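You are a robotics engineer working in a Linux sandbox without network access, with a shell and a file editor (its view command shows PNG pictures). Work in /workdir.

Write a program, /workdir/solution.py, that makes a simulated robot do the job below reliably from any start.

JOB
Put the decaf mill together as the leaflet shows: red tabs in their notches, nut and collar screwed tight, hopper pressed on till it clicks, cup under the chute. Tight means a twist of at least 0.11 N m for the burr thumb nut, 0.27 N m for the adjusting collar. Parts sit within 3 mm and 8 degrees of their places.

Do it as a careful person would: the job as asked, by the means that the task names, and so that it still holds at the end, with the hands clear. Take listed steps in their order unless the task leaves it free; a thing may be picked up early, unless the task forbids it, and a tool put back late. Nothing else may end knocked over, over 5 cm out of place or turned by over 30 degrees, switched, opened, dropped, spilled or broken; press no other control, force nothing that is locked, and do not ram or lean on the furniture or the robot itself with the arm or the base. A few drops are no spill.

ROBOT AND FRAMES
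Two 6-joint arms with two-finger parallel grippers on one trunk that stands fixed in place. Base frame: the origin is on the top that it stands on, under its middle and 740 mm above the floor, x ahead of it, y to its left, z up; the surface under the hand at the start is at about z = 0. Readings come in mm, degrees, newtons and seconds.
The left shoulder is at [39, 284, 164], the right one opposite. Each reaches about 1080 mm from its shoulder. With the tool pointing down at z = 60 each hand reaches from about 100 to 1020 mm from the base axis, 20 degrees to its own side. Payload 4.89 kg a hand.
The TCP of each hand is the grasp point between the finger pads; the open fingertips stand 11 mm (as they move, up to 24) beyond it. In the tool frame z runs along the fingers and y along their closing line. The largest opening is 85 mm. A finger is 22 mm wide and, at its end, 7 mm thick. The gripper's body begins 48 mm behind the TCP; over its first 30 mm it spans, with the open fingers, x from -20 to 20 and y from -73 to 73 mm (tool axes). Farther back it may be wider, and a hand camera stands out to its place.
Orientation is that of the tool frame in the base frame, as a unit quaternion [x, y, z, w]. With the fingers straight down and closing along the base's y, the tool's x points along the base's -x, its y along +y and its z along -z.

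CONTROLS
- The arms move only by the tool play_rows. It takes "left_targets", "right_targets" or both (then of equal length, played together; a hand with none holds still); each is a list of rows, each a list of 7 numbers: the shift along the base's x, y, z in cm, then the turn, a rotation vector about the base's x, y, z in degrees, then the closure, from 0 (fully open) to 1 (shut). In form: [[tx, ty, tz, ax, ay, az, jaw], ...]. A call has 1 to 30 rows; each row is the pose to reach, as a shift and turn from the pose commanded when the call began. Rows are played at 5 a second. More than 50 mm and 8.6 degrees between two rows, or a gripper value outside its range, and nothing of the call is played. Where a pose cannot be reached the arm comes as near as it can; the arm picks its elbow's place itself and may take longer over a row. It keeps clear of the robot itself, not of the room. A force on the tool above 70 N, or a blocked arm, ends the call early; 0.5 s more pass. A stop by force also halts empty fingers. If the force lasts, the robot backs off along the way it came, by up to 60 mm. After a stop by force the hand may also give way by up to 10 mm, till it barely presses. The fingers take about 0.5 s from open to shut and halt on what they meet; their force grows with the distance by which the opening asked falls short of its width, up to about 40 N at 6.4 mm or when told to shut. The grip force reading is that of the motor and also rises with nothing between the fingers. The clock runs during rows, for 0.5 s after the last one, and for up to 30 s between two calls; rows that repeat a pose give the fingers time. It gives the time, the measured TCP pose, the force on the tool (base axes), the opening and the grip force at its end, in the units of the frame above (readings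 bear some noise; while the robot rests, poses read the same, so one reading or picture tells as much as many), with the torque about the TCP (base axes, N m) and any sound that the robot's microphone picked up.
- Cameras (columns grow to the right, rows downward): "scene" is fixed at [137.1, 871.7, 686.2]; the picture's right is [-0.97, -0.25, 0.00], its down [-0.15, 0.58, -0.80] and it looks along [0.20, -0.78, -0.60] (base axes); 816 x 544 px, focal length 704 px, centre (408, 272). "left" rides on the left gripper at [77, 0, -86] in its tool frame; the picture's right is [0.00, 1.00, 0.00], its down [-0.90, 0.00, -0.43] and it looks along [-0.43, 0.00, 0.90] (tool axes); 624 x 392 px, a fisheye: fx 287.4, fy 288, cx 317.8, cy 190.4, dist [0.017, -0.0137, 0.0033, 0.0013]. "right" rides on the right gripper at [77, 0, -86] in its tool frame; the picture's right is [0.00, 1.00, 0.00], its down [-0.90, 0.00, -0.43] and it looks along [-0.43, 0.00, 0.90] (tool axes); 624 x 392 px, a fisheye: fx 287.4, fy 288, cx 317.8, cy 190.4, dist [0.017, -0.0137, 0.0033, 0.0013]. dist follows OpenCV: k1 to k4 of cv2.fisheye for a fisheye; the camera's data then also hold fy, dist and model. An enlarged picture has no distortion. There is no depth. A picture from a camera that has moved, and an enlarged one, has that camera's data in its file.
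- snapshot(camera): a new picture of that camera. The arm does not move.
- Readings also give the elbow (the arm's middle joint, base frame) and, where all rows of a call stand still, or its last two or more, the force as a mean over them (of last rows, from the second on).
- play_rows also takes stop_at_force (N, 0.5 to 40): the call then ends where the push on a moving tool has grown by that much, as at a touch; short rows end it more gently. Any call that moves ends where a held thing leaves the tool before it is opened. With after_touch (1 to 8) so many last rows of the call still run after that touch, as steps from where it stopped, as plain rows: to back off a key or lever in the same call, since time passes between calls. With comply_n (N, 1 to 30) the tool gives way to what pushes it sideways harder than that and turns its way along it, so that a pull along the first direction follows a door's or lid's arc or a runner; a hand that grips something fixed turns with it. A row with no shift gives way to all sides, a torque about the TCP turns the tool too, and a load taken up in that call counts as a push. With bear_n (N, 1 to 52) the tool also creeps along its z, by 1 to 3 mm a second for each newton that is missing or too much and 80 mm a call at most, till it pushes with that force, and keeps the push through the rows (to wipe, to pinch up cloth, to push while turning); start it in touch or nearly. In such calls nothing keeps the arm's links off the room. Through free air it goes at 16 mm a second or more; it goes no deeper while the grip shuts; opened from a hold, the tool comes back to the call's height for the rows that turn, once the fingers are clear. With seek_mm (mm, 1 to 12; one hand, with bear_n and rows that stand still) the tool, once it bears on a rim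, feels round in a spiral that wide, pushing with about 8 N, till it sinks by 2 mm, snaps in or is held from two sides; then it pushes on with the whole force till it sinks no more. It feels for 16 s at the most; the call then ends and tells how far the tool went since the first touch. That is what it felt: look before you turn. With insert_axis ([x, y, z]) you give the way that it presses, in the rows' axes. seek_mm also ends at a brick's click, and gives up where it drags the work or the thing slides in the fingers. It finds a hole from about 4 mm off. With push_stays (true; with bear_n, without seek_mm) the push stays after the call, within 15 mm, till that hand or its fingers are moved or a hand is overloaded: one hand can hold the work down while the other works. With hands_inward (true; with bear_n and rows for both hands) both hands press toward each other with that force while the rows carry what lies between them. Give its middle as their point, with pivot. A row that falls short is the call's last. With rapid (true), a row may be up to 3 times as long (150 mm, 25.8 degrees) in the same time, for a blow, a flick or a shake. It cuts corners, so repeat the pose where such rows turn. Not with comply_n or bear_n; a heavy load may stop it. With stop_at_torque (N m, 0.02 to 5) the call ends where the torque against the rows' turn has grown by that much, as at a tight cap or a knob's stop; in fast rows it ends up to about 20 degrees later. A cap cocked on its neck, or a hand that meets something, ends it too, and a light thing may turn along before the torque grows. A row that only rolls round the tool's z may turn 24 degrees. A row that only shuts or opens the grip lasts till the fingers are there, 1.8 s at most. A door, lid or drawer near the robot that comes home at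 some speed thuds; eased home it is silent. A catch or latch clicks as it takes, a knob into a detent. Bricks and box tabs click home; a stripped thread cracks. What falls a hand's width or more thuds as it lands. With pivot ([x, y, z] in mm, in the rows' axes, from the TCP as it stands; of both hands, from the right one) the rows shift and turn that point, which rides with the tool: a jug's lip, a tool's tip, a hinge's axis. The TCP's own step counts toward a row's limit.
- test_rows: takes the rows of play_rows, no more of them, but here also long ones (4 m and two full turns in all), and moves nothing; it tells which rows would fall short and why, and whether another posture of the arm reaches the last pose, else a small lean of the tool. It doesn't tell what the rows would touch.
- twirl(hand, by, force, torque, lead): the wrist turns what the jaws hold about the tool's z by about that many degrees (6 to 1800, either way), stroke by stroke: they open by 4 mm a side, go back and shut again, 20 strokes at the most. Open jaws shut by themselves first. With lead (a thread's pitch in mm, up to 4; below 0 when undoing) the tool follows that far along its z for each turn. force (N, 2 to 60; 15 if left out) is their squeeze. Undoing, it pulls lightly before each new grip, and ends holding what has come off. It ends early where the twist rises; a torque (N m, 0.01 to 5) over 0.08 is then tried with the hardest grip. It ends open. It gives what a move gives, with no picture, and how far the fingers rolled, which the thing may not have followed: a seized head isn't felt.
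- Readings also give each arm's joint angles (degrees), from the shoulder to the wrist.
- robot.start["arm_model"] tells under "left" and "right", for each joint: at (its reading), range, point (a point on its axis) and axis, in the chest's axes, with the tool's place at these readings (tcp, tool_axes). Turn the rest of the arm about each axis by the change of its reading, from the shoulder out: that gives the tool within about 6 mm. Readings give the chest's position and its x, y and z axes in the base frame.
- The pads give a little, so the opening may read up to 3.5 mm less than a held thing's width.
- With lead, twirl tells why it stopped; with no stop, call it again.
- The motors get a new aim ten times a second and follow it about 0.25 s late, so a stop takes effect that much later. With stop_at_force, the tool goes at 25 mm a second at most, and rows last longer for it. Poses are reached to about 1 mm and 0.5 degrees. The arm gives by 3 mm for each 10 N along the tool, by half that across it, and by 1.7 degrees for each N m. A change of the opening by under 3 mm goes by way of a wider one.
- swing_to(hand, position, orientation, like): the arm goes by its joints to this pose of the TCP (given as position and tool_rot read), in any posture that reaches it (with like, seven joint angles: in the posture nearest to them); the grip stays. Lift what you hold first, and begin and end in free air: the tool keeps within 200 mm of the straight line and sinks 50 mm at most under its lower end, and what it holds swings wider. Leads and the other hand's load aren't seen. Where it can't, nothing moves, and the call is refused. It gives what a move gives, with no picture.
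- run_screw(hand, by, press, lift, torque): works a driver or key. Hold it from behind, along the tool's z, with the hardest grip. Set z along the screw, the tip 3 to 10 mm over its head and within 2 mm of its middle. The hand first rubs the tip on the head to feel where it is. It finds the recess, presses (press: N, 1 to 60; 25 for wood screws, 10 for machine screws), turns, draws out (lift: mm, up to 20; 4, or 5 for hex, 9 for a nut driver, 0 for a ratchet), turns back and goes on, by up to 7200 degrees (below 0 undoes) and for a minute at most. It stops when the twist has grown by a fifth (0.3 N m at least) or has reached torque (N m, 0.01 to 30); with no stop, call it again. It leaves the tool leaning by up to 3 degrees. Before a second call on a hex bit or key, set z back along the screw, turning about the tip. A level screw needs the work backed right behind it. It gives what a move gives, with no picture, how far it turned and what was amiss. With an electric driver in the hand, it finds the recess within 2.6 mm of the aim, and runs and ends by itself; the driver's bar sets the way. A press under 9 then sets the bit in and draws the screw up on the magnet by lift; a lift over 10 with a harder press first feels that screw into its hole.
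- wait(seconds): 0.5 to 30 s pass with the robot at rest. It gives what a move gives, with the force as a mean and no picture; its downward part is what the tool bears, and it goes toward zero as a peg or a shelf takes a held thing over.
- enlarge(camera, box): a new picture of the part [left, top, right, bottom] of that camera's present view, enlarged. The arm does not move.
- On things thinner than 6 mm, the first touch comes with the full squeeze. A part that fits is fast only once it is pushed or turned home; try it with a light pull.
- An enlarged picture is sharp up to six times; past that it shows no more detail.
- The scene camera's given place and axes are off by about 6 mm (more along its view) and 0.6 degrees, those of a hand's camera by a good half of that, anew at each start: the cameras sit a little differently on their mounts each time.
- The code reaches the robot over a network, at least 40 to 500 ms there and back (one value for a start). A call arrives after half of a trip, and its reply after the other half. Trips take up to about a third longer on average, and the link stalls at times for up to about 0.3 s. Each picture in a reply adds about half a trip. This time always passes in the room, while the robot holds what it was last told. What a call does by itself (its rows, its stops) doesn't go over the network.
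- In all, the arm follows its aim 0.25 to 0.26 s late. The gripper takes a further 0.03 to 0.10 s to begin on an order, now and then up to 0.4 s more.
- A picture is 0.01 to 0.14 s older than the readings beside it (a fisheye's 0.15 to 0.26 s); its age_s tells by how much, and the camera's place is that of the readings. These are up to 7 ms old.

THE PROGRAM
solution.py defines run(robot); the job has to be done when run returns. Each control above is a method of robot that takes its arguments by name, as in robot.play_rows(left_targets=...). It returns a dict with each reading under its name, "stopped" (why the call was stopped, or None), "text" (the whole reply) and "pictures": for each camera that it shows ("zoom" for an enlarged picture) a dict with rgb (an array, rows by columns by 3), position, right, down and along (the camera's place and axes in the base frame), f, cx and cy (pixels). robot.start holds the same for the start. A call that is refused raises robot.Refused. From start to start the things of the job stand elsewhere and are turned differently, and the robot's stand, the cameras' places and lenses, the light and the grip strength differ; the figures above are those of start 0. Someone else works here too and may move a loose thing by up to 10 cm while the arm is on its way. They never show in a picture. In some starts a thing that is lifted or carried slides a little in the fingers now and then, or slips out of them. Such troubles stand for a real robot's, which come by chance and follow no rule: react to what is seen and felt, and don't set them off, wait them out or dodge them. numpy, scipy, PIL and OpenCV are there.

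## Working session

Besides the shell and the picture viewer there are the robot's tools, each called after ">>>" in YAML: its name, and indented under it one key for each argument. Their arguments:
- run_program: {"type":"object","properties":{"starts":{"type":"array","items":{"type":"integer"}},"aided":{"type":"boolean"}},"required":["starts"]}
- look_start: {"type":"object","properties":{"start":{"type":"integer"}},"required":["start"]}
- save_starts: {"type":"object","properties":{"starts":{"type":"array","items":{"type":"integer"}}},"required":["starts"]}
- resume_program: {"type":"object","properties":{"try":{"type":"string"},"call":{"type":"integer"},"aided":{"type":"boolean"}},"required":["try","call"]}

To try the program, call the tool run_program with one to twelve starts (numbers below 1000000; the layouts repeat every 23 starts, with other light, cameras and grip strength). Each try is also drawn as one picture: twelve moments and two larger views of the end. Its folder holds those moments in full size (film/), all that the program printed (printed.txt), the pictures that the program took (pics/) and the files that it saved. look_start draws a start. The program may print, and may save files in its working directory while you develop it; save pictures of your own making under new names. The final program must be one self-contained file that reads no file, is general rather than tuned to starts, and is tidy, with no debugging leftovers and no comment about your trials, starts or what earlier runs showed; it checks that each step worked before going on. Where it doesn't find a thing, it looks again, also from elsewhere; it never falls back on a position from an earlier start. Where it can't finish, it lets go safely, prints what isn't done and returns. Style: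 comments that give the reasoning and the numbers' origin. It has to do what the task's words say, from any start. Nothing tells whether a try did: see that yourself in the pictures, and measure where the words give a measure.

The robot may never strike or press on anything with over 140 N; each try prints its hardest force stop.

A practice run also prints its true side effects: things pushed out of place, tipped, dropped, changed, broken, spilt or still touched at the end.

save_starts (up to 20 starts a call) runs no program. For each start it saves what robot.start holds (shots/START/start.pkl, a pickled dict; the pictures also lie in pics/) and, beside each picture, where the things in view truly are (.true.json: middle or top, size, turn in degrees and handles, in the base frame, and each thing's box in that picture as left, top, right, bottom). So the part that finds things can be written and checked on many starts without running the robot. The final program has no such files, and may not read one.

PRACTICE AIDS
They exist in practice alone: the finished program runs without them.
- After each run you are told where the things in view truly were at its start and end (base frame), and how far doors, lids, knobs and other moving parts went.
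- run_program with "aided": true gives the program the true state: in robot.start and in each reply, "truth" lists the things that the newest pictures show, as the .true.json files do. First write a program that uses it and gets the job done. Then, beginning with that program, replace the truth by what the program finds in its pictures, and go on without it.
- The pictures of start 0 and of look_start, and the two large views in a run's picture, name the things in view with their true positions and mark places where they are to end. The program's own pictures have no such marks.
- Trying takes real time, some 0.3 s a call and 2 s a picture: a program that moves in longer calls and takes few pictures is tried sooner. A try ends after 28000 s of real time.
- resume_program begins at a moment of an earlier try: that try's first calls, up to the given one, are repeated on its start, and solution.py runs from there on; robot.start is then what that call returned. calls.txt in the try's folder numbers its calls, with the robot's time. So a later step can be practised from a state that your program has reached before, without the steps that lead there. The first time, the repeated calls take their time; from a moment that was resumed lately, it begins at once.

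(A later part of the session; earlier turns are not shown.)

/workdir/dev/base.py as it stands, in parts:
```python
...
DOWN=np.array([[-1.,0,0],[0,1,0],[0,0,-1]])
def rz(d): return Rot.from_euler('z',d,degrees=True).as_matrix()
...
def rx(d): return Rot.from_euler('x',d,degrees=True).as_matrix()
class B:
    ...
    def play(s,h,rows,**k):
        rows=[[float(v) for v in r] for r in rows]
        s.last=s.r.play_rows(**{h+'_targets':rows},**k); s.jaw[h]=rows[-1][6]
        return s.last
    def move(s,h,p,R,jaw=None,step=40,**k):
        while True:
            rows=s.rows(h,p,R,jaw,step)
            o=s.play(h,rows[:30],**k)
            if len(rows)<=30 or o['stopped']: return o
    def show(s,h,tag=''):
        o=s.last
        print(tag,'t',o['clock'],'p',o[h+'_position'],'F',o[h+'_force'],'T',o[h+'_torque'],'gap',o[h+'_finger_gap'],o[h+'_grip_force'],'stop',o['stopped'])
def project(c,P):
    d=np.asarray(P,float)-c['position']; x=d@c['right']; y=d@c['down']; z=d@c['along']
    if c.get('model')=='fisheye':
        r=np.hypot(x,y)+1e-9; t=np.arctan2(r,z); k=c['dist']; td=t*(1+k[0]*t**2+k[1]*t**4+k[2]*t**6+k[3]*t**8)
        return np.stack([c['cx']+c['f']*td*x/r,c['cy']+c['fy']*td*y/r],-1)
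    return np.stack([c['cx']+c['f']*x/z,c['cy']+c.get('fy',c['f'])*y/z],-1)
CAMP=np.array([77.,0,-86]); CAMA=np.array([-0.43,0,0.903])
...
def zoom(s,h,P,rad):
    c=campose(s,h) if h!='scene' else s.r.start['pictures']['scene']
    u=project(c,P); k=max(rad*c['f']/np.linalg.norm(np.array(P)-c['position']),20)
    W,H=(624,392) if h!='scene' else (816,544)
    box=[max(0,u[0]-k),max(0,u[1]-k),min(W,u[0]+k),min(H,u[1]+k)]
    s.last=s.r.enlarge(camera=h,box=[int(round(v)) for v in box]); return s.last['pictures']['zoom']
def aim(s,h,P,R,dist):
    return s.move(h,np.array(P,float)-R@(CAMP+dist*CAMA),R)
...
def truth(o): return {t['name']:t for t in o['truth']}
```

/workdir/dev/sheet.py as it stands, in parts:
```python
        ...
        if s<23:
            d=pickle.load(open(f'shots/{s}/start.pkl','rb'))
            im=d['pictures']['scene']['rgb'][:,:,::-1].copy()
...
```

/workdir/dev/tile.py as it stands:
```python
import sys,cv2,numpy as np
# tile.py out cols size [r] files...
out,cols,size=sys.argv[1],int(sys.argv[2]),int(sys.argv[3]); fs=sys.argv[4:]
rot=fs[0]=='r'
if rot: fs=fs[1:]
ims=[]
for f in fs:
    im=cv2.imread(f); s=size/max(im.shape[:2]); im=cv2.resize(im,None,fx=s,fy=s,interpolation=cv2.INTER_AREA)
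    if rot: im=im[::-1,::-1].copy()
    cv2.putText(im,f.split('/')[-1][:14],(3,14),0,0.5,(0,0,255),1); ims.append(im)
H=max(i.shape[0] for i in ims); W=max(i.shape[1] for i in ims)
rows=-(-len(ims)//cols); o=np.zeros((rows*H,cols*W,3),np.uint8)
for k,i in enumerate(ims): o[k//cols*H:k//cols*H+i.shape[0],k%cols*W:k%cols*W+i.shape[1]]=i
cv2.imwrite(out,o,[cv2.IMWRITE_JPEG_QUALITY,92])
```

>>> run_program:
  starts: [14]
  aided: true

```text
start 14: the program crashed; ended at 3 s after 3 calls; force stops 0; side effects: none; picture: runs/005_start14/film.png
truly, at the start (base frame, mm): decaf mill middle [350.0, 0.0, 84.0], turned -102.0 degrees; grounds sweeper middle [141.0, 50.0, 7.0], turned 11.0 degrees; cone burr middle [323.0, 204.0, 17.0], turned 83.0 degrees; ring burr middle [295.0, 263.0, 26.0], turned -176.0 degrees; hopper seal middle [314.0, -130.0, 13.0], turned -35.0 degrees; small hopper lid middle [157.0, -158.0, 14.0], turned 135.0 degrees; grounds cup middle [310.0, -226.0, 36.0], turned 73.0 degrees; burr thumb nut middle [307.0, 101.0, 7.0], turned -101.0 degrees; adjusting collar middle [391.0, 260.0, 17.0], turned -94.0 degrees; small hopper middle [153.0, -36.0, 36.0], turned -94.0 degrees; mill leaflet middle [601.0, 329.0, 133.0], turned -90.0 degrees; mill fittings board middle [340.0, -200.0, 4.0], turned -90.0 degrees; mill parts board middle [340.0, 220.0, 4.0], turned -90.0 degrees
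truly, at the end (base frame, mm): decaf mill middle [350.0, 0.0, 84.0], turned -102.0 degrees; grounds sweeper middle [141.0, 50.0, 7.0], turned 11.0 degrees; cone burr middle [323.0, 204.0, 17.0], turned 83.0 degrees; ring burr middle [295.0, 263.0, 26.0], turned -176.0 degrees; hopper seal middle [314.0, -130.0, 13.0], turned -35.0 degrees; small hopper lid middle [157.0, -158.0, 14.0], turned 135.0 degrees; grounds cup middle [310.0, -226.0, 36.0], turned 73.0 degrees; burr thumb nut middle [307.0, 101.0, 7.0], turned -101.0 degrees; adjusting collar middle [391.0, 260.0, 17.0], turned -94.0 degrees; small hopper middle [153.0, -36.0, 36.0], turned -94.0 degrees; mill leaflet middle [601.0, 329.0, 133.0], turned -90.0 degrees; mill fittings board middle [340.0, -200.0, 4.0], turned -90.0 degrees; mill parts board middle [340.0, 220.0, 4.0], turned -90.0 degrees; green t-shirt middle [253.0, 633.0, 44.0]
Traceback (most recent call last):
  File "solution.py", line 58, in run
    b.zoom('left',L+[dx,dy,dz],52)
    ~~~~~~^^^^^^^^^^^^^^^^^^^^^^^^
  File "solution.py", line 41, in zoom
    c=campose(s,h) if h!='scene' else s.r.start['pictures']['scene']
      ~~~~~~~^^^^^
  File "solution.py", line 38, in campose
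    p,R=s.pose(h); c=dict(s.r.start['pictures'][h]) if h in s.r.start['pictures'] else dict(model='fisheye',f=287.4,fy=288.,cx=317.8,cy=190.4,dist=[0.017,-0.0137,0.0033,0.0013])
        ~~~~~~^^^
  File "solution.py", line 11, in pose
    return np.array(s.last[h+'_position'],float),Rot.from_quat(s.last[h+'_tool_rot']).as_matrix()
                    ~~~~~~^^^^^^^^^^^^^^^
KeyError: 'left_position'
```

```bash
cd /workdir; sed -i "s/    s.last=s.r.enlarge(camera=h,box=\[int(round(v)) for v in box\]); return s.last\['pictures'\]\['zoom'\]/    return s.r.enlarge(camera=h,box=[int(round(v)) for v in box])['pictures']['zoom']/" dev/base.py; cat dev/base.py dev/t2.py > solution.py
```

```text
(no output)
```

>>> run_program:
  starts: [14]
  aided: true

```text
start 14: the program ran to its end; ended at 61 s after 60 calls; force stops 1, the hardest at 70 N; side effects: none; picture: runs/006_start14/film.png
truly, at the start (base frame, mm): decaf mill middle [350.0, 0.0, 84.0], turned -102.0 degrees; grounds sweeper middle [141.0, 50.0, 7.0], turned 11.0 degrees; cone burr middle [323.0, 204.0, 17.0], turned 83.0 degrees; ring burr middle [295.0, 263.0, 26.0], turned -176.0 degrees; hopper seal middle [314.0, -130.0, 13.0], turned -35.0 degrees; small hopper lid middle [157.0, -158.0, 14.0], turned 135.0 degrees; grounds cup middle [310.0, -226.0, 36.0], turned 73.0 degrees; burr thumb nut middle [307.0, 101.0, 7.0], turned -101.0 degrees; adjusting collar middle [391.0, 260.0, 17.0], turned -94.0 degrees; small hopper middle [153.0, -36.0, 36.0], turned -94.0 degrees; mill leaflet middle [601.0, 329.0, 133.0], turned -90.0 degrees; mill fittings board middle [340.0, -200.0, 4.0], turned -90.0 degrees; mill parts board middle [340.0, 220.0, 4.0], turned -90.0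 degrees
truly, at the end (base frame, mm): decaf mill middle [349.0, -1.0, 84.0], turned -102.0 degrees; grounds sweeper middle [141.0, 50.0, 7.0], turned 11.0 degrees; cone burr middle [323.0, 204.0, 17.0], turned 83.0 degrees; ring burr middle [295.0, 263.0, 26.0], turned -176.0 degrees; hopper seal middle [314.0, -130.0, 13.0], turned -35.0 degrees; small hopper lid middle [157.0, -158.0, 14.0], turned 135.0 degrees; grounds cup middle [310.0, -226.0, 36.0], turned 73.0 degrees; burr thumb nut middle [307.0, 101.0, 7.0], turned -101.0 degrees; adjusting collar middle [391.0, 260.0, 17.0], turned -94.0 degrees; small hopper middle [153.0, -36.0, 36.0], turned -94.0 degrees; mill parts board middle [340.0, 220.0, 4.0], turned -90.0 degrees; mill leaflet middle [601.0, 329.0, 133.0], turned -90.0 degrees; mill fittings board middle [340.0, -200.0, 4.0], turned -90.0 degrees
```

```bash
cd /workdir; f=($(ls runs/006_start14/pics/*zoom.png)); echo ${#f[@]}; python3 dev/tile.py view/a.jpg 4 420 r ${f[9]} ${f[0]} ${f[3]} ${f[6]} ${f[10]} ${f[1]} ${f[4]} ${f[7]} ${f[11]} ${f[2]} ${f[5]} ${f[8]};  python3 dev/tile.py view/b.jpg 3 560 ${f[@]:12:3} ${f[@]:33:2}; python3 dev/tile.py view/c.jpg 4 420 ${f[@]:15:18}
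```

```text
35
```

View /workdir/view/a.jpg

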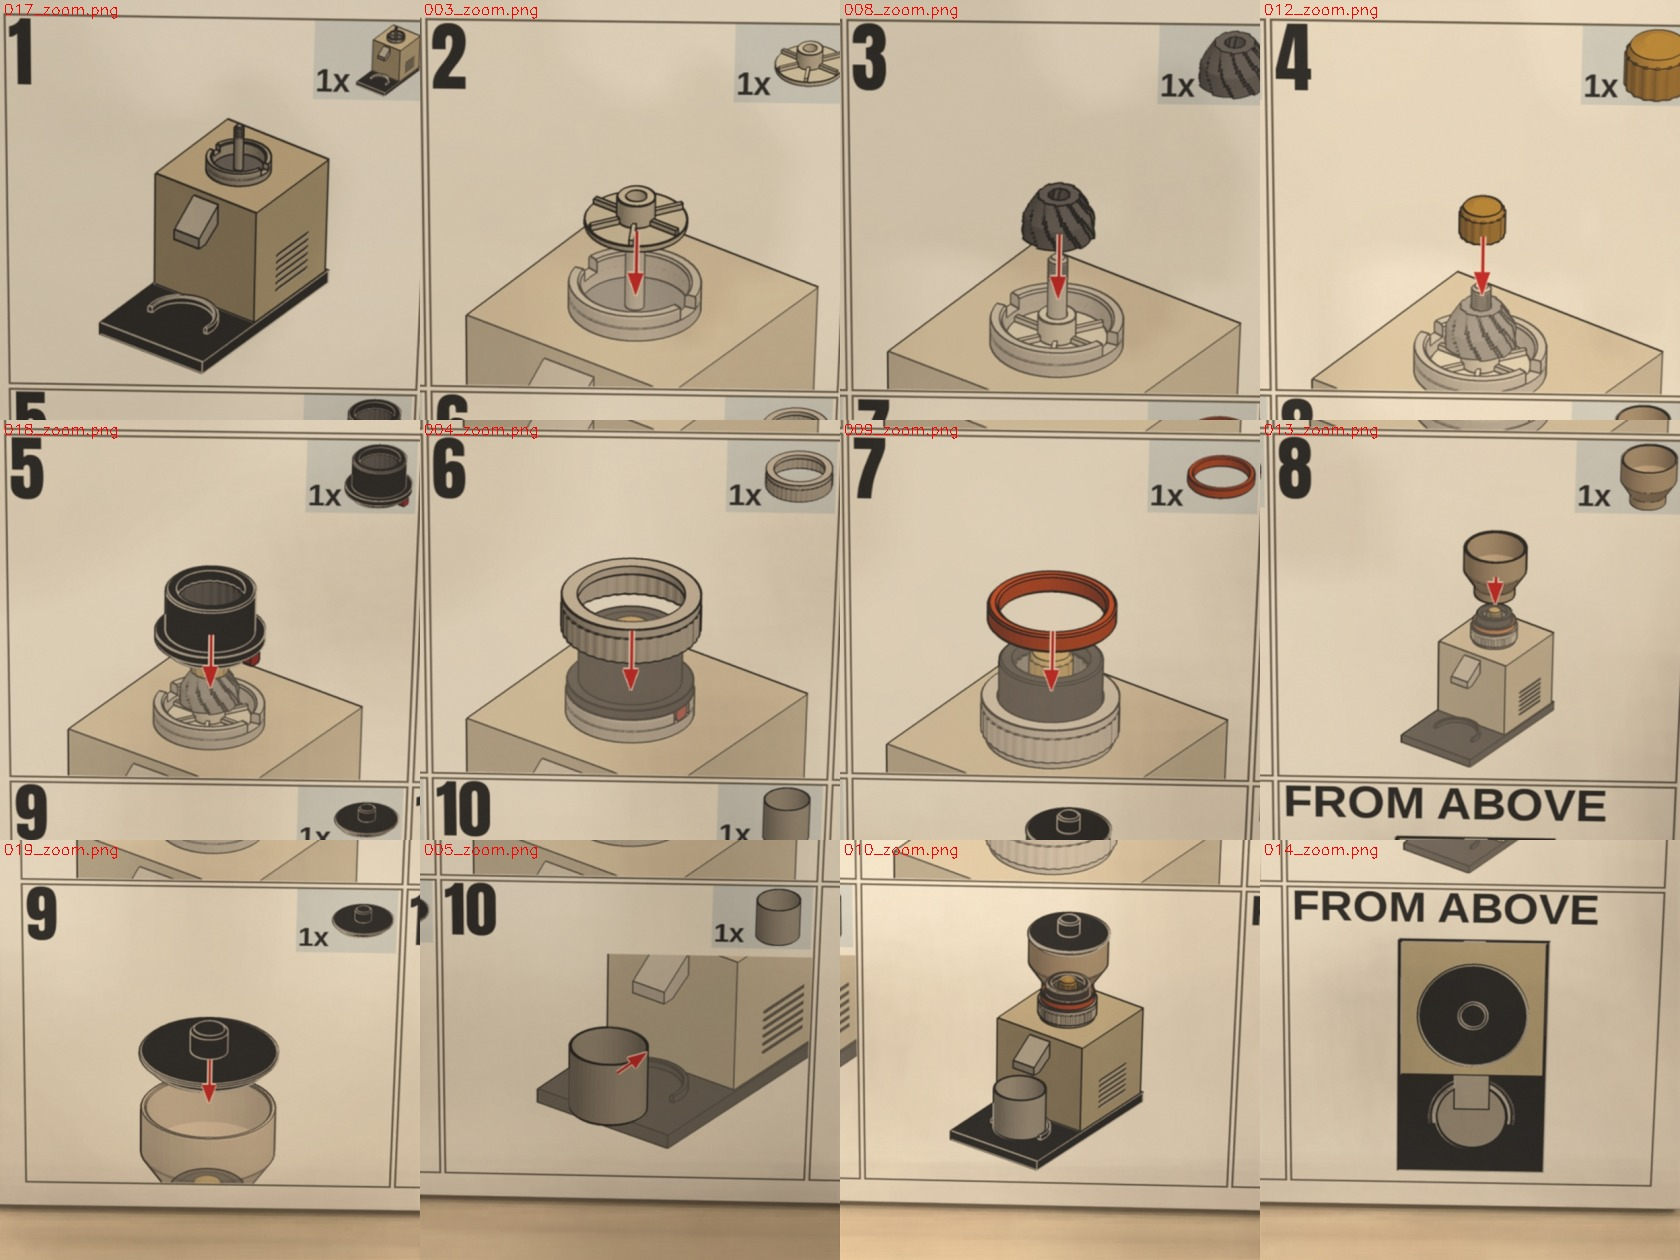

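View /workdir/view/b.jpg

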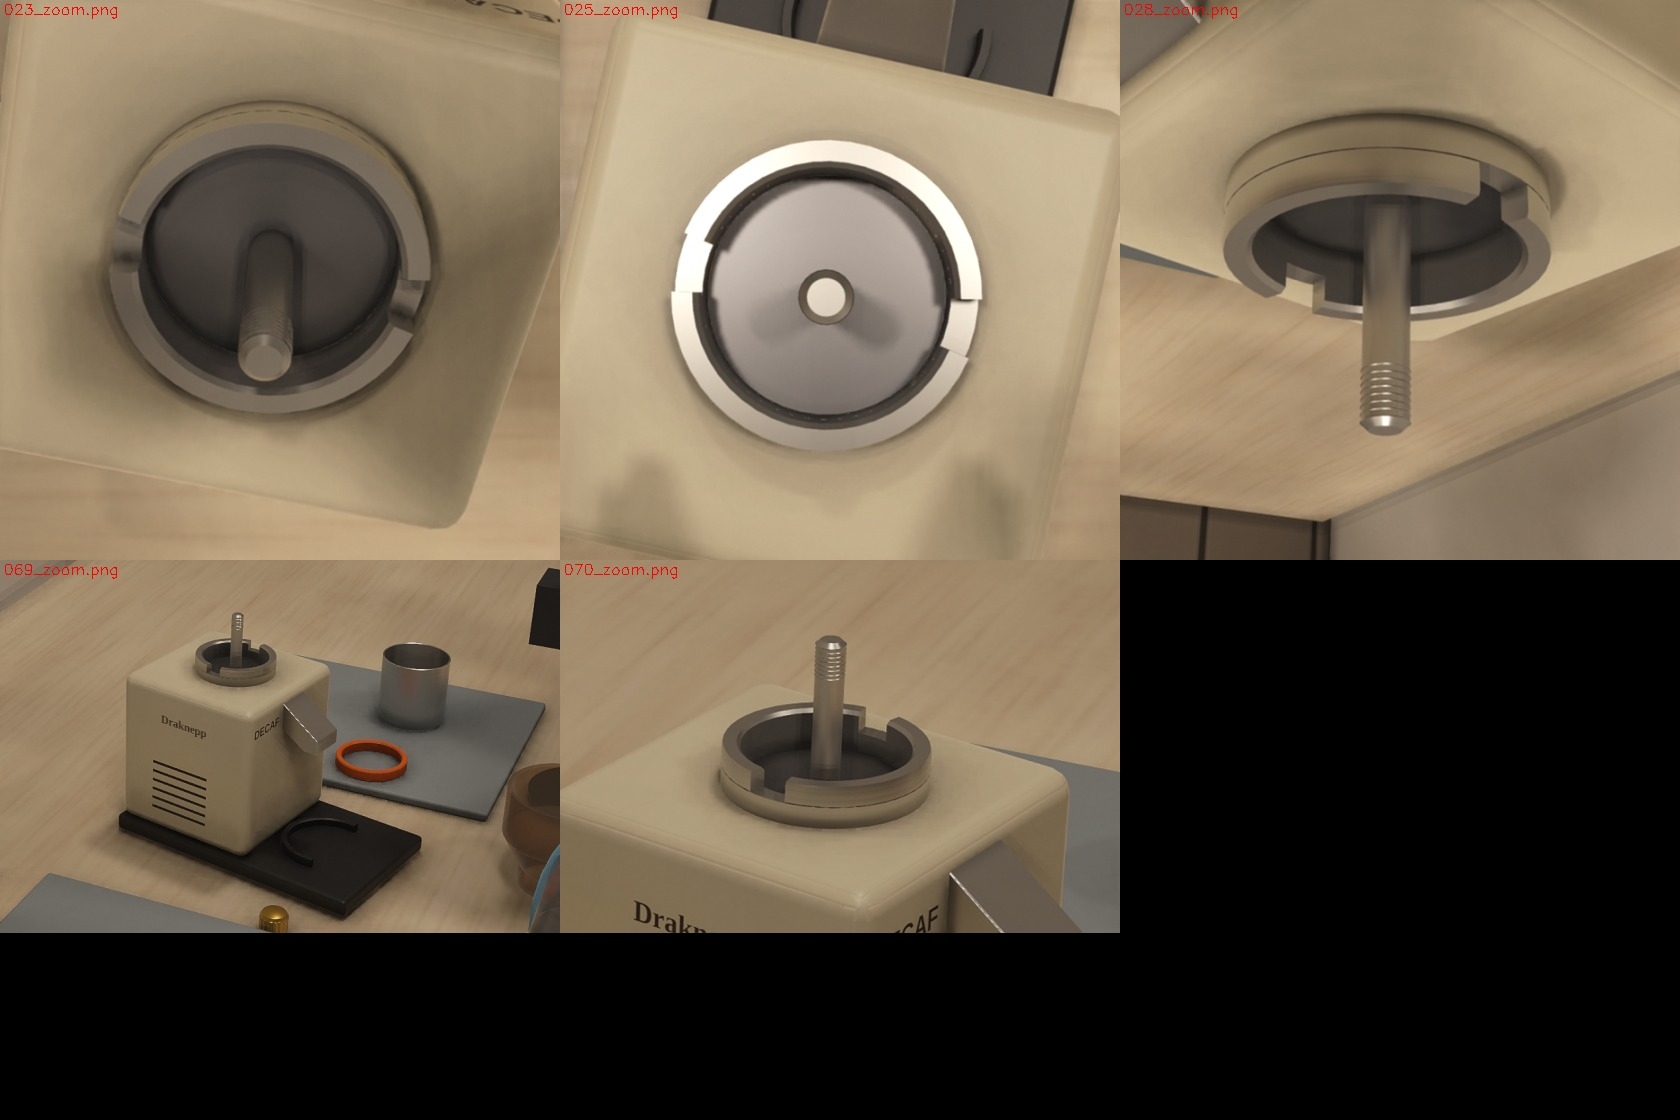

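View /workdir/view/c.jpg

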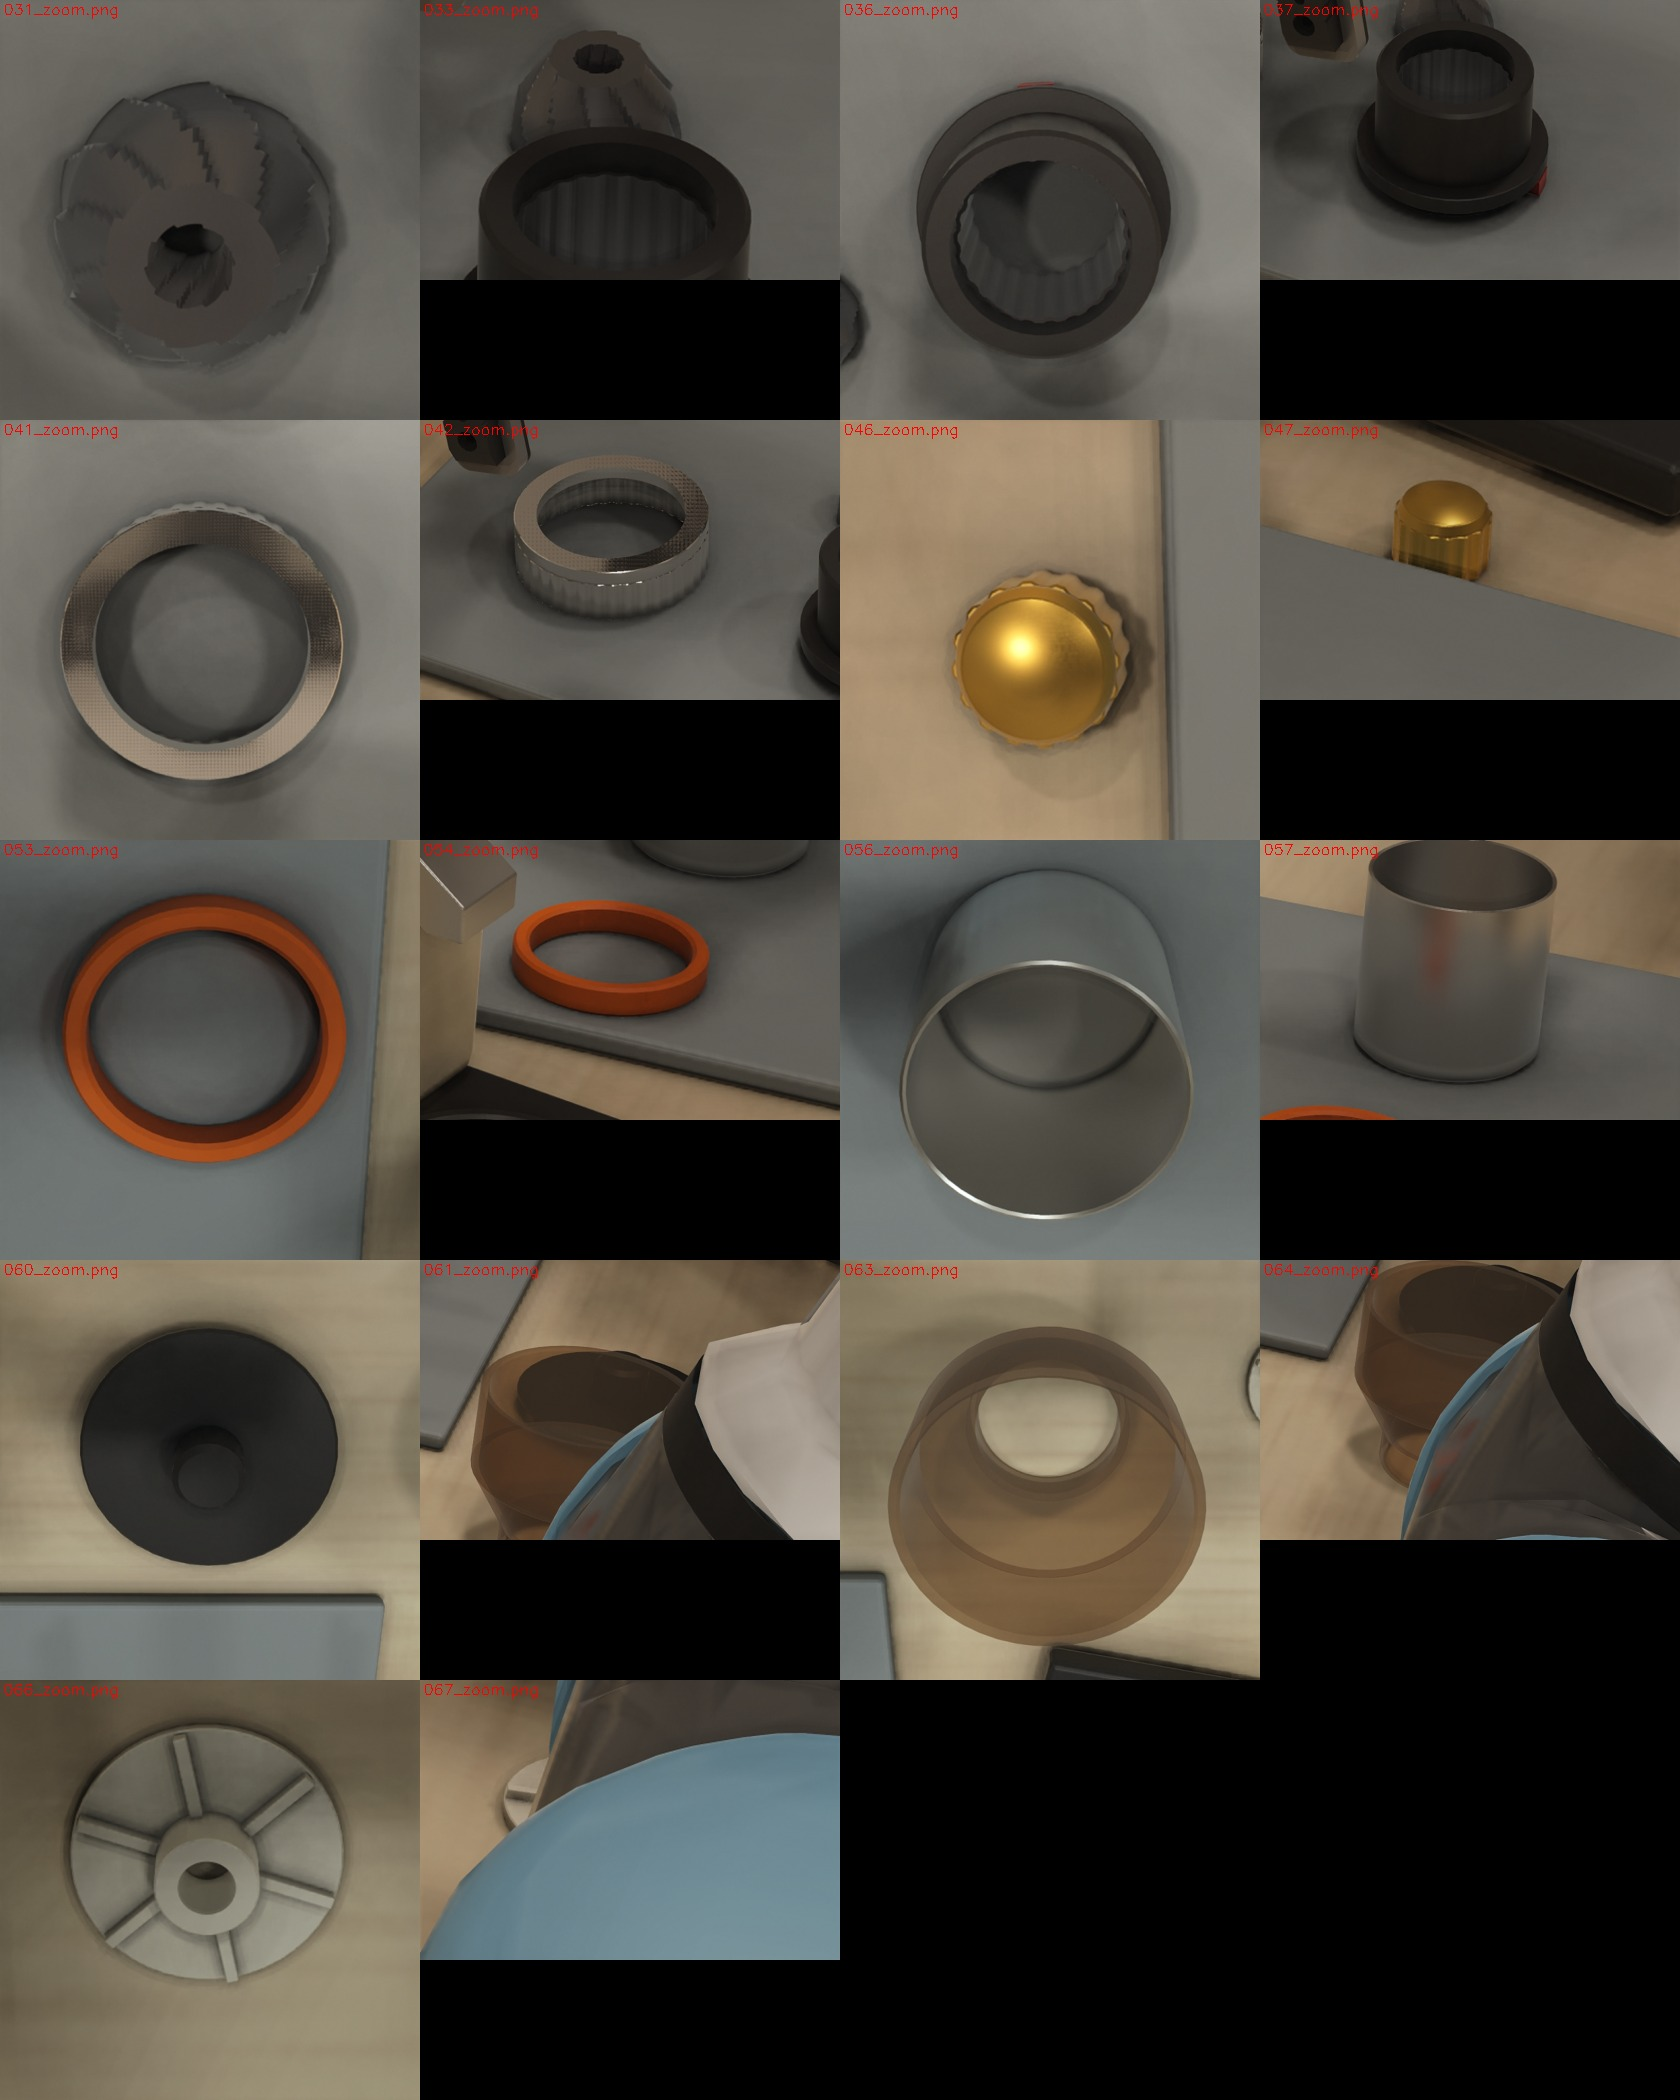

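```bash
cd /workdir; cat > dev/ortho.py <<'E'
import sys; sys.path.insert(0,'dev')
from base import *
ims=[]
for s in (6,8,9,12,15,19):
    c=pickle.load(open(f'shots/{s}/start.pkl','rb'))['pictures']['scene']
    X,Y=np.meshgrid(np.arange(900,-300,-3.),np.arange(1100,-1100,-3.),indexing='ij')
    u=project(c,np.stack([X,Y,0*X],-1)).astype(np.float32)
    im=cv2.remap(c['rgb'],u[...,0],u[...,1],cv2.INTER_LINEAR)[:,:,::-1].copy()
    for x in range(-200,900,200):
        cv2.line(im,(0,(900-x)//3),(800,(900-x)//3),(0,0,255),1); cv2.putText(im,str(x),(0,(900-x)//3),0,.4,(0,255,255))
    for y in range(-1000,1100,200):
        cv2.line(im,((1100-y)//3,0),((1100-y)//3,800),(0,0,255),1); cv2.putText(im,str(y),((1100-y)//3,10),0,.4,(0,255,255))
    cv2.putText(im,str(s),(30,60),0,1,(255,0,0),2)
    ims.append(im)
cv2.imwrite('view/a.jpg',np.vstack([np.hstack(ims[i:i+2]) for i in (0,2,4)]))
E
python3 dev/ortho.py
```

```text
(no output)
```

View /workdir/view/a.jpg

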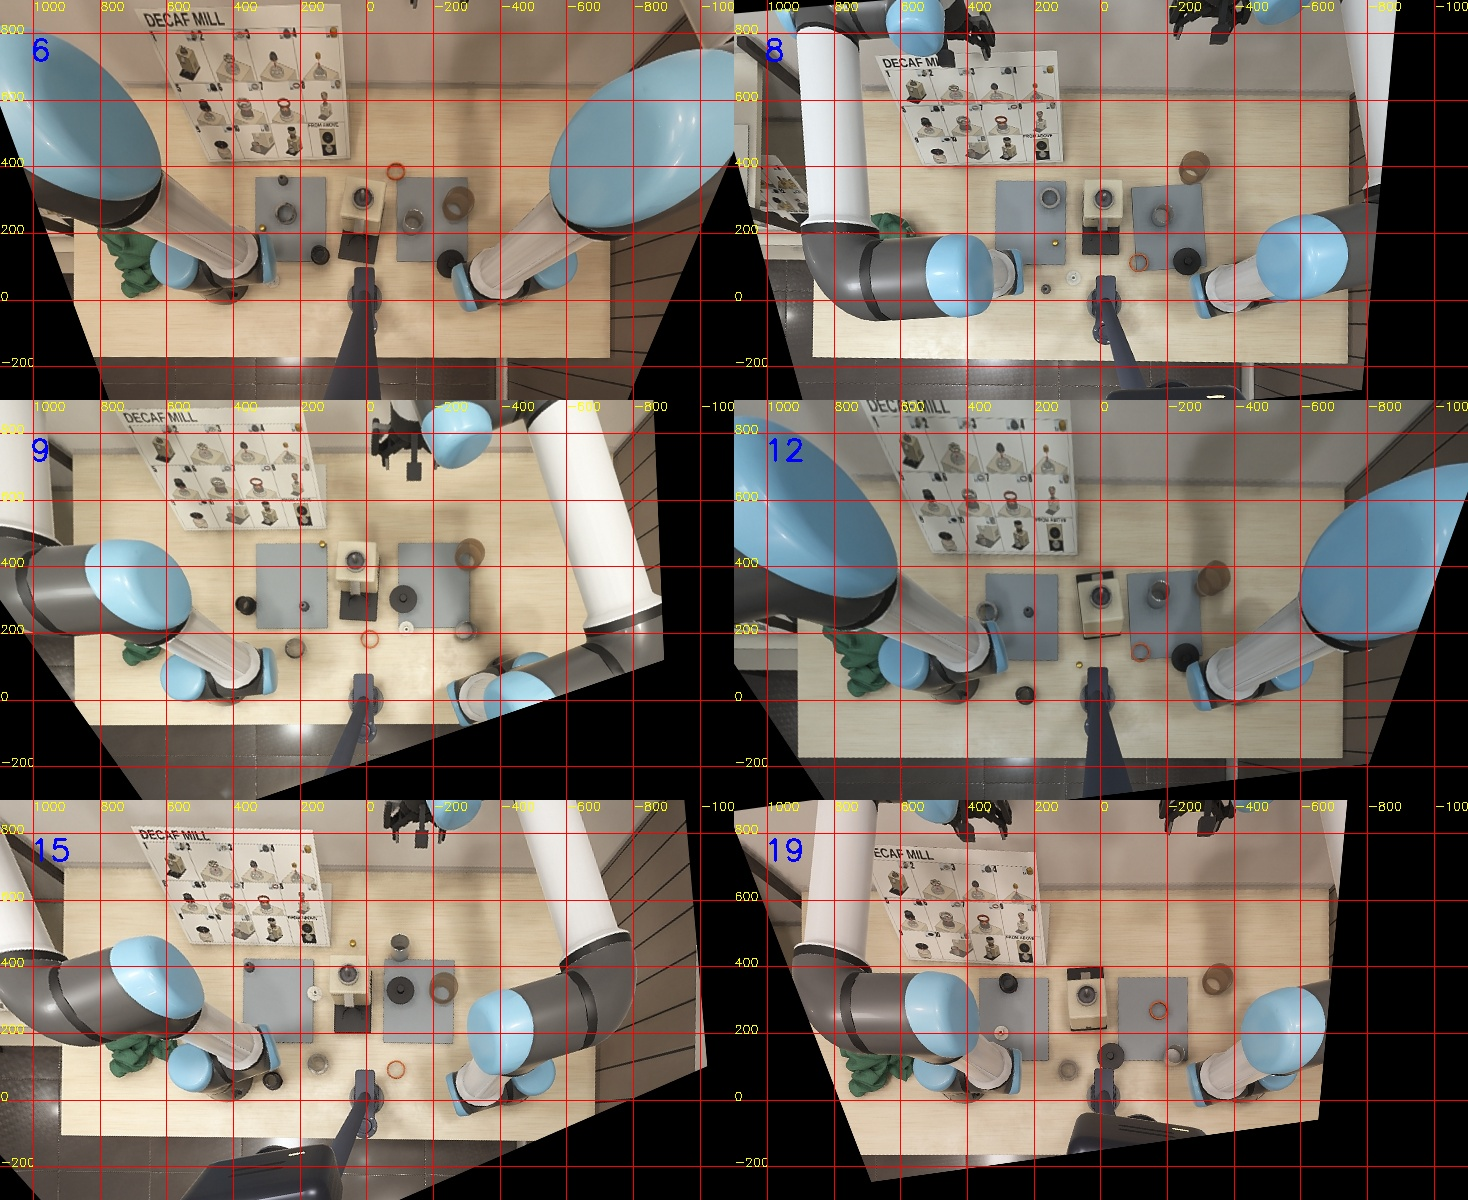

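View /workdir/runs/006_start14/film.png

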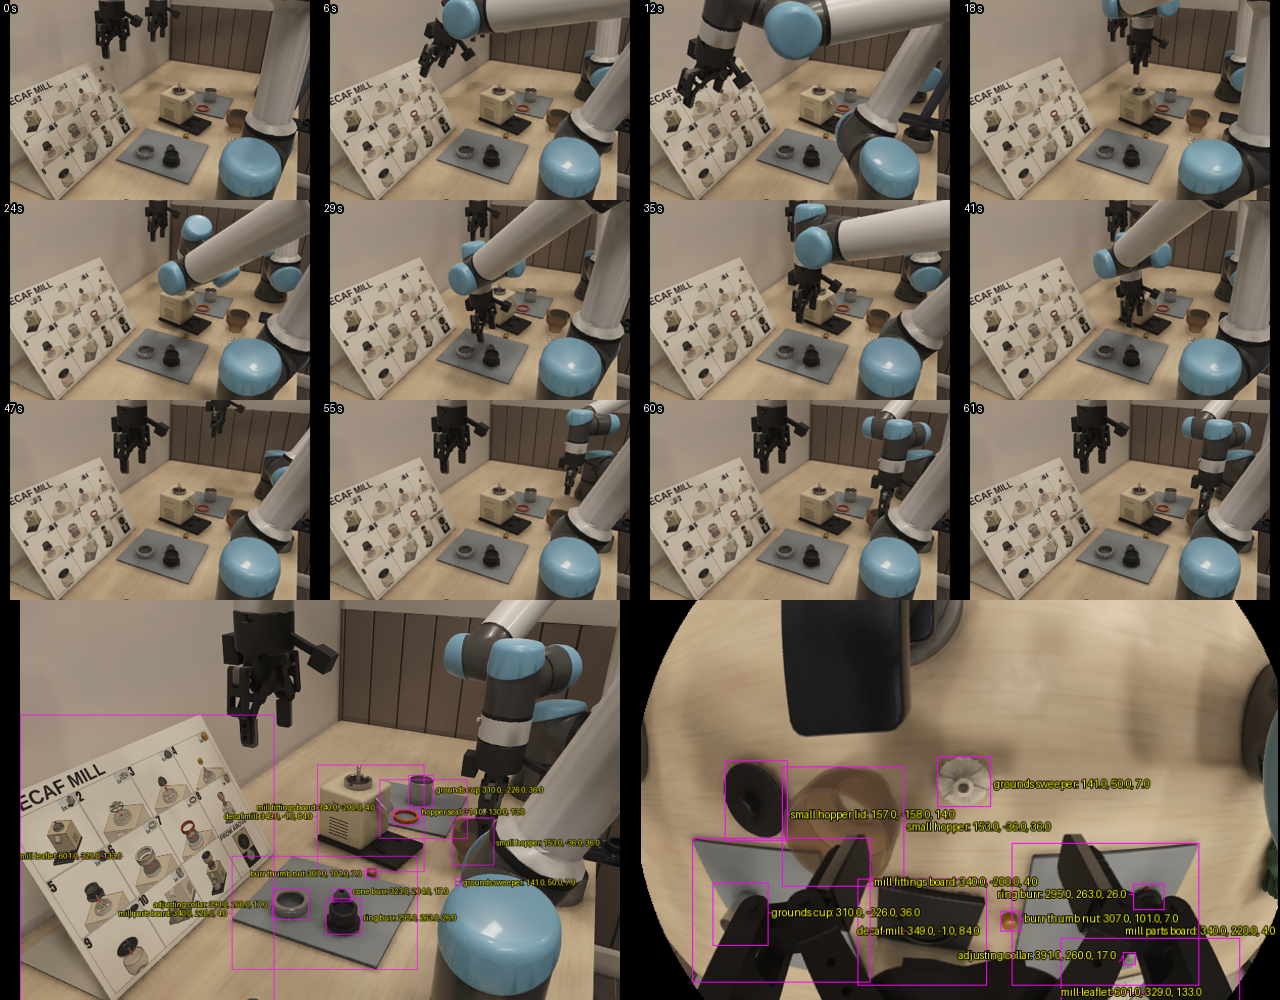

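```bash
cd /workdir; cat > dev/t3.py <<'E'
def tip(g): return 11+(np.sqrt(57.15**2-(g/2-5)**2)-43.04)*13/14.1
def run(robot):
    b=B(robot); T=truth(robot.start)
    b.move('left',[400,200,300],DOWN); b.move('left',[440,160,70],DOWN); b.show('left','at 440,160,70')
    for d in ([0,0,0],[.03,0,0],[.03,0,0],[0,.03,0],[0,0,.03],[-.06,-.03,-.03],[0,0,0]):
        b.play('left',[d+[0,0,0,0]]); b.show('left',str(d)); print(b.last['left_tool_rot'])
    for jaw in (0,.2,.4,.6,.8,1):
        b.move('left',[440,160,40],DOWN,jaw); b.play('left',[[0,0,0,0,0,0,jaw]]*2); b.show('left',f'jaw {jaw}')
        o=b.play('left',[[0,0,-.1*k,0,0,0,jaw] for k in range(1,29)],stop_at_force=3); b.show('left','touch')
        if jaw==0: print(o['text'])
        b.last=robot.wait(seconds=.5); b.show('left','wait')
    b.move('left',[400,200,300],DOWN,0)
    # observer: right camera level, looking along +y
    S=np.array([400,80,300.])
    Robs=rx(64.5)@rz(90)@DOWN
    print(Robs@CAMA, Robs@CAMP)
    b.move('right',[400,-250,380],DOWN)
    b.aim('right',S,Robs,230); b.show('right','obs')
    Rh=rz(-90)@DOWN
    b.move('left',S+[0,0,20],Rh,0); b.zoom('right',S+[0,0,70],110)
    b.play('left',[[0,0,0,0,0,0,.8]]*3); b.zoom('right',S+[0,0,70],110); b.zoom('right',S+[0,0,10],30)
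    b.move('left',S+[0,0,20],DOWN,0); b.zoom('right',S+[0,0,90],130); b.zoom('right',S+[0,0,10],30)
    for n,w,zt in (('burr thumb nut',18,7),('cone burr',28,1.5),('adjusting collar',59,9),('ring burr',43,24),('grounds sweeper',14,7)):
        t=T[n]; P=np.array(t['centre']); z=t['foot_top_z'][0]+zt+tip(w)
        Rg=DOWN if n not in('burr thumb nut','ring burr','cone burr') else rz(-90)@DOWN
        j=1-(w+14)/85
        b.move('left',[P[0],P[1],250],Rg,j); b.move('left',[P[0],P[1],z+20],Rg,j); b.move('left',[P[0],P[1],z],Rg,j,step=5); b.show('left',n)
        b.play('left',[[0,0,0,0,0,0,1]]*2); b.show('left','shut')
        b.zoom('left',P,45)
        b.move('left',[P[0],P[1],280],Rg); dz=z-P[2]
        b.move('left',S+[0,0,dz],Rh); b.show('left','shown'); r=max(t['size'])*.7+4
        b.zoom('right',S,r)
        R2=rx(-50)@Rh; b.move('left',S-R2@[0,0,dz],R2); b.zoom('right',S,r)
        b.move('left',[P[0],P[1],280],Rg); b.move('left',[P[0],P[1],z+20],Rg); b.move('left',[P[0],P[1],z+.5],Rg,step=5)
        b.play('left',[[0,0,0,0,0,0,j]]*2); b.move('left',[P[0],P[1],280],Rg)
    b.move('left',[400,300,380],DOWN,0); b.move('right',[400,-250,380],DOWN)
    S=np.array([400,-80,300.]); Robs=rx(-64.5)@rz(-90)@DOWN; b.aim('left',S,Robs,250); Rh=rz(90)@DOWN
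    for n,w,zt in (('hopper seal',53,2),('small hopper lid',24,14),('small hopper',77,55),('grounds cup',54,40)):
        t=T[n]; P=np.array(t['centre']); z=t['foot_top_z'][0]+zt+tip(w)
        Rg=DOWN if n!='small hopper' else rz(45)@DOWN
        j=max(0,1-(w+14)/85)
        b.move('right',[P[0],P[1],250],Rg,j); b.move('right',[P[0],P[1],z+40],Rg,j); b.move('right',[P[0],P[1],z],Rg,j,step=5); b.show('right',n)
        b.play('right',[[0,0,0,0,0,0,1]]*2); b.show('right','shut')
        b.zoom('right',P,55)
        b.move('right',[P[0],P[1],300],Rg); dz=z-P[2]
        b.move('right',S+[0,0,dz],Rh); b.show('right','shown'); r=max(t['size'])*.7+4
        b.zoom('left',S,r)
        R2=rx(50)@Rh; b.move('right',S-R2@[0,0,dz],R2); b.zoom('left',S,r)
        b.move('right',[P[0],P[1],300],Rg); b.move('right',[P[0],P[1],z+20],Rg); b.move('right',[P[0],P[1],z+.5],Rg,step=5)
        b.play('right',[[0,0,0,0,0,0,j]]*2); b.move('right',[P[0],P[1],300],Rg)
E
cat dev/base.py dev/t3.py > solution.py; python3 -c "
import sys; sys.path.insert(0,'dev')
from base import *
for R in (rx(64.5)@rz(90)@DOWN, rx(-64.5)@rz(-90)@DOWN): print(R@CAMA,R@CAMP,R[:,2])"
```

```text
[ 9.54791801e-17  1.00015428e+00 -6.39848147e-04] [-1.70974346e-14 -1.10771689e+02 -3.24751126e+01] [ 0.          0.90258528 -0.4305111 ]
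[ 9.54791801e-17 -1.00015428e+00 -6.39848147e-04] [-1.70974346e-14  1.10771689e+02 -3.24751126e+01] [ 0.         -0.90258528 -0.4305111 ]
```

>>> run_program:
  starts: [14]
  aided: true

```text
start 14: the program ran to its end; ended at 322 s after 182 calls; force stops 0; side effects: none; picture: runs/007_start14/film.png
truly, at the start (base frame, mm): decaf mill middle [350.0, 0.0, 84.0], turned -102.0 degrees; grounds sweeper middle [141.0, 50.0, 7.0], turned 11.0 degrees; cone burr middle [323.0, 204.0, 17.0], turned 83.0 degrees; ring burr middle [295.0, 263.0, 26.0], turned -176.0 degrees; hopper seal middle [314.0, -130.0, 13.0], turned -35.0 degrees; small hopper lid middle [157.0, -158.0, 14.0], turned 135.0 degrees; grounds cup middle [310.0, -226.0, 36.0], turned 73.0 degrees; burr thumb nut middle [307.0, 101.0, 7.0], turned -101.0 degrees; adjusting collar middle [391.0, 260.0, 17.0], turned -94.0 degrees; small hopper middle [153.0, -36.0, 36.0], turned -94.0 degrees; mill leaflet middle [601.0, 329.0, 133.0], turned -90.0 degrees; mill fittings board middle [340.0, -200.0, 4.0], turned -90.0 degrees; mill parts board middle [340.0, 220.0, 4.0], turned -90.0 degrees
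truly, at the end (base frame, mm): decaf mill middle [350.0, 0.0, 84.0], turned -102.0 degrees; grounds sweeper middle [142.0, 52.0, 7.0], turned 8.0 degrees; cone burr middle [324.0, 204.0, 17.0], turned 91.0 degrees; ring burr middle [296.0, 267.0, 26.0], turned -180.0 degrees; hopper seal middle [314.0, -130.0, 13.0], turned -29.0 degrees; small hopper lid middle [158.0, -158.0, 14.0], turned 134.0 degrees; grounds cup middle [308.0, -227.0, 36.0], turned 76.0 degrees; burr thumb nut middle [307.0, 98.0, 7.0], turned -99.0 degrees; adjusting collar middle [391.0, 260.0, 17.0], turned -93.0 degrees; small hopper middle [152.0, -38.0, 36.0], turned -94.0 degrees; mill fittings board middle [340.0, -200.0, 4.0], turned -90.0 degrees; mill parts board middle [340.0, 220.0, 4.0], turned -90.0 degrees; mill leaflet middle [601.0, 329.0, 133.0], turned -90.0 degrees
burr t 102.1 p [322.7, 204.0, 35.1] F [-0.3, -0.3, -1.0] T [0.0, -0.03, 0.0] gap 42.4 0.0 stop None
shut t 103.5 p [322.6, 204.0, 35.4] F [1.0, 0.9, 1.6] T [0.01, -0.01, 0.0] gap 27.9 36.9 stop None
shown t 107.9 p [399.2, 79.5, 313.4] F [-0.5, -1.0, -0.9] T [0.02, 0.01, -0.03] gap 27.9 36.6 stop None
adjusting collar t 127.9 p [391.2, 259.5, 35.7] F [1.0, -0.5, 0.3] T [-0.02, 0.01, 0.02] gap 72.9 0.1 stop None
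shut t 129.7 p [391.9, 259.7, 36.1] F [-0.4, -1.3, 2.9] T [0.02, -0.04, -0.01] gap 59.0 36.2 stop None
shown t 135.5 p [402.2, 81.5, 320.8] F [-0.1, -0.7, -0.3] T [0.0, 0.01, -0.04] gap 59.0 36.8 stop None
ring burr t 155.7 p [294.3, 261.7, 53.9] F [-0.1, -0.4, -0.4] T [0.0, 0.03, 0.03] gap 57.8 0.1 stop None
shut t 157.2 p [294.3, 261.7, 54.1] F [-0.5, 0.1, -0.3] T [0.0, 0.0, 0.01] gap 44.1 36.6 stop None
shown t 162.5 p [402.0, 80.4, 329.5] F [0.4, -0.3, -0.5] T [0.01, 0.01, 0.01] gap 43.2 35.1 stop None
grounds sweeper t 183.1 p [141.1, 52.7, 29.4] F [0.3, -0.1, 0.1] T [0.03, 0.02, -0.01] gap 27.8 0.1 stop None
shut t 184.5 p [141.1, 52.6, 29.9] F [-0.8, 0.0, 1.5] T [-0.03, 0.01, -0.01] gap 15.7 36.8 stop None
shown t 190.4 p [406.6, 81.9, 323.0] F [-0.7, -0.2, 0.0] T [-0.04, 0.03, -0.04] gap 15.7 36.7 stop None
hopper seal t 220.6 p [314.3, -130.5, 30.3] F [0.0, 0.0, 0.4] T [-0.02, 0.02, 0.01] gap 67.3 0.0 stop None
shut t 222.5 p [314.3, -130.4, 30.5] F [0.0, -0.1, 0.2] T [-0.03, 0.02, 0.0] gap 54.1 37.0 stop None
shown t 228.3 p [399.3, -80.5, 318.1] F [0.3, -0.5, 0.2] T [-0.02, 0.02, -0.02] gap 54.1 37.3 stop None
small hopper lid t 248.4 p [155.3, -160.6, 37.1] F [0.5, 0.0, -0.3] T [0.02, 0.03, -0.02] gap 38.3 0.3 stop None
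shut t 249.8 p [155.3, -160.6, 37.0] F [-0.4, 0.7, -0.1] T [0.0, -0.01, -0.04] gap 22.2 37.0 stop None
shown t 255.7 p [398.3, -81.8, 322.0] F [0.9, -0.1, -1.0] T [-0.01, 0.0, -0.04] gap 22.2 36.9 stop None
small hopper t 275.5 p [153.8, -37.2, 69.9] F [-0.1, -0.3, -0.3] T [0.0, -0.01, -0.01] gap 84.8 0.1 stop None
shut t 276.9 p [153.9, -37.2, 70.4] F [0.0, -0.5, 0.3] T [0.01, 0.05, 0.02] gap 79.7 36.8 stop None
shown t 281.8 p [402.7, -83.2, 332.3] F [0.1, -0.5, -0.8] T [0.03, -0.02, 0.01] gap 79.7 36.1 stop None
grounds cup t 300.7 p [309.5, -228.8, 67.7] F [-0.4, 0.2, 0.5] T [0.03, -0.01, 0.0] gap 68.4 0.1 stop None
shut t 302.1 p [309.5, -228.8, 68.1] F [-0.6, -0.7, -0.1] T [0.01, -0.01, 0.0] gap 53.1 36.6 stop None
shown t 307.7 p [401.9, -81.7, 328.5] F [0.3, -0.3, -0.6] T [0.0, 0.0, -0.01] gap 53.1 37.1 stop None
```

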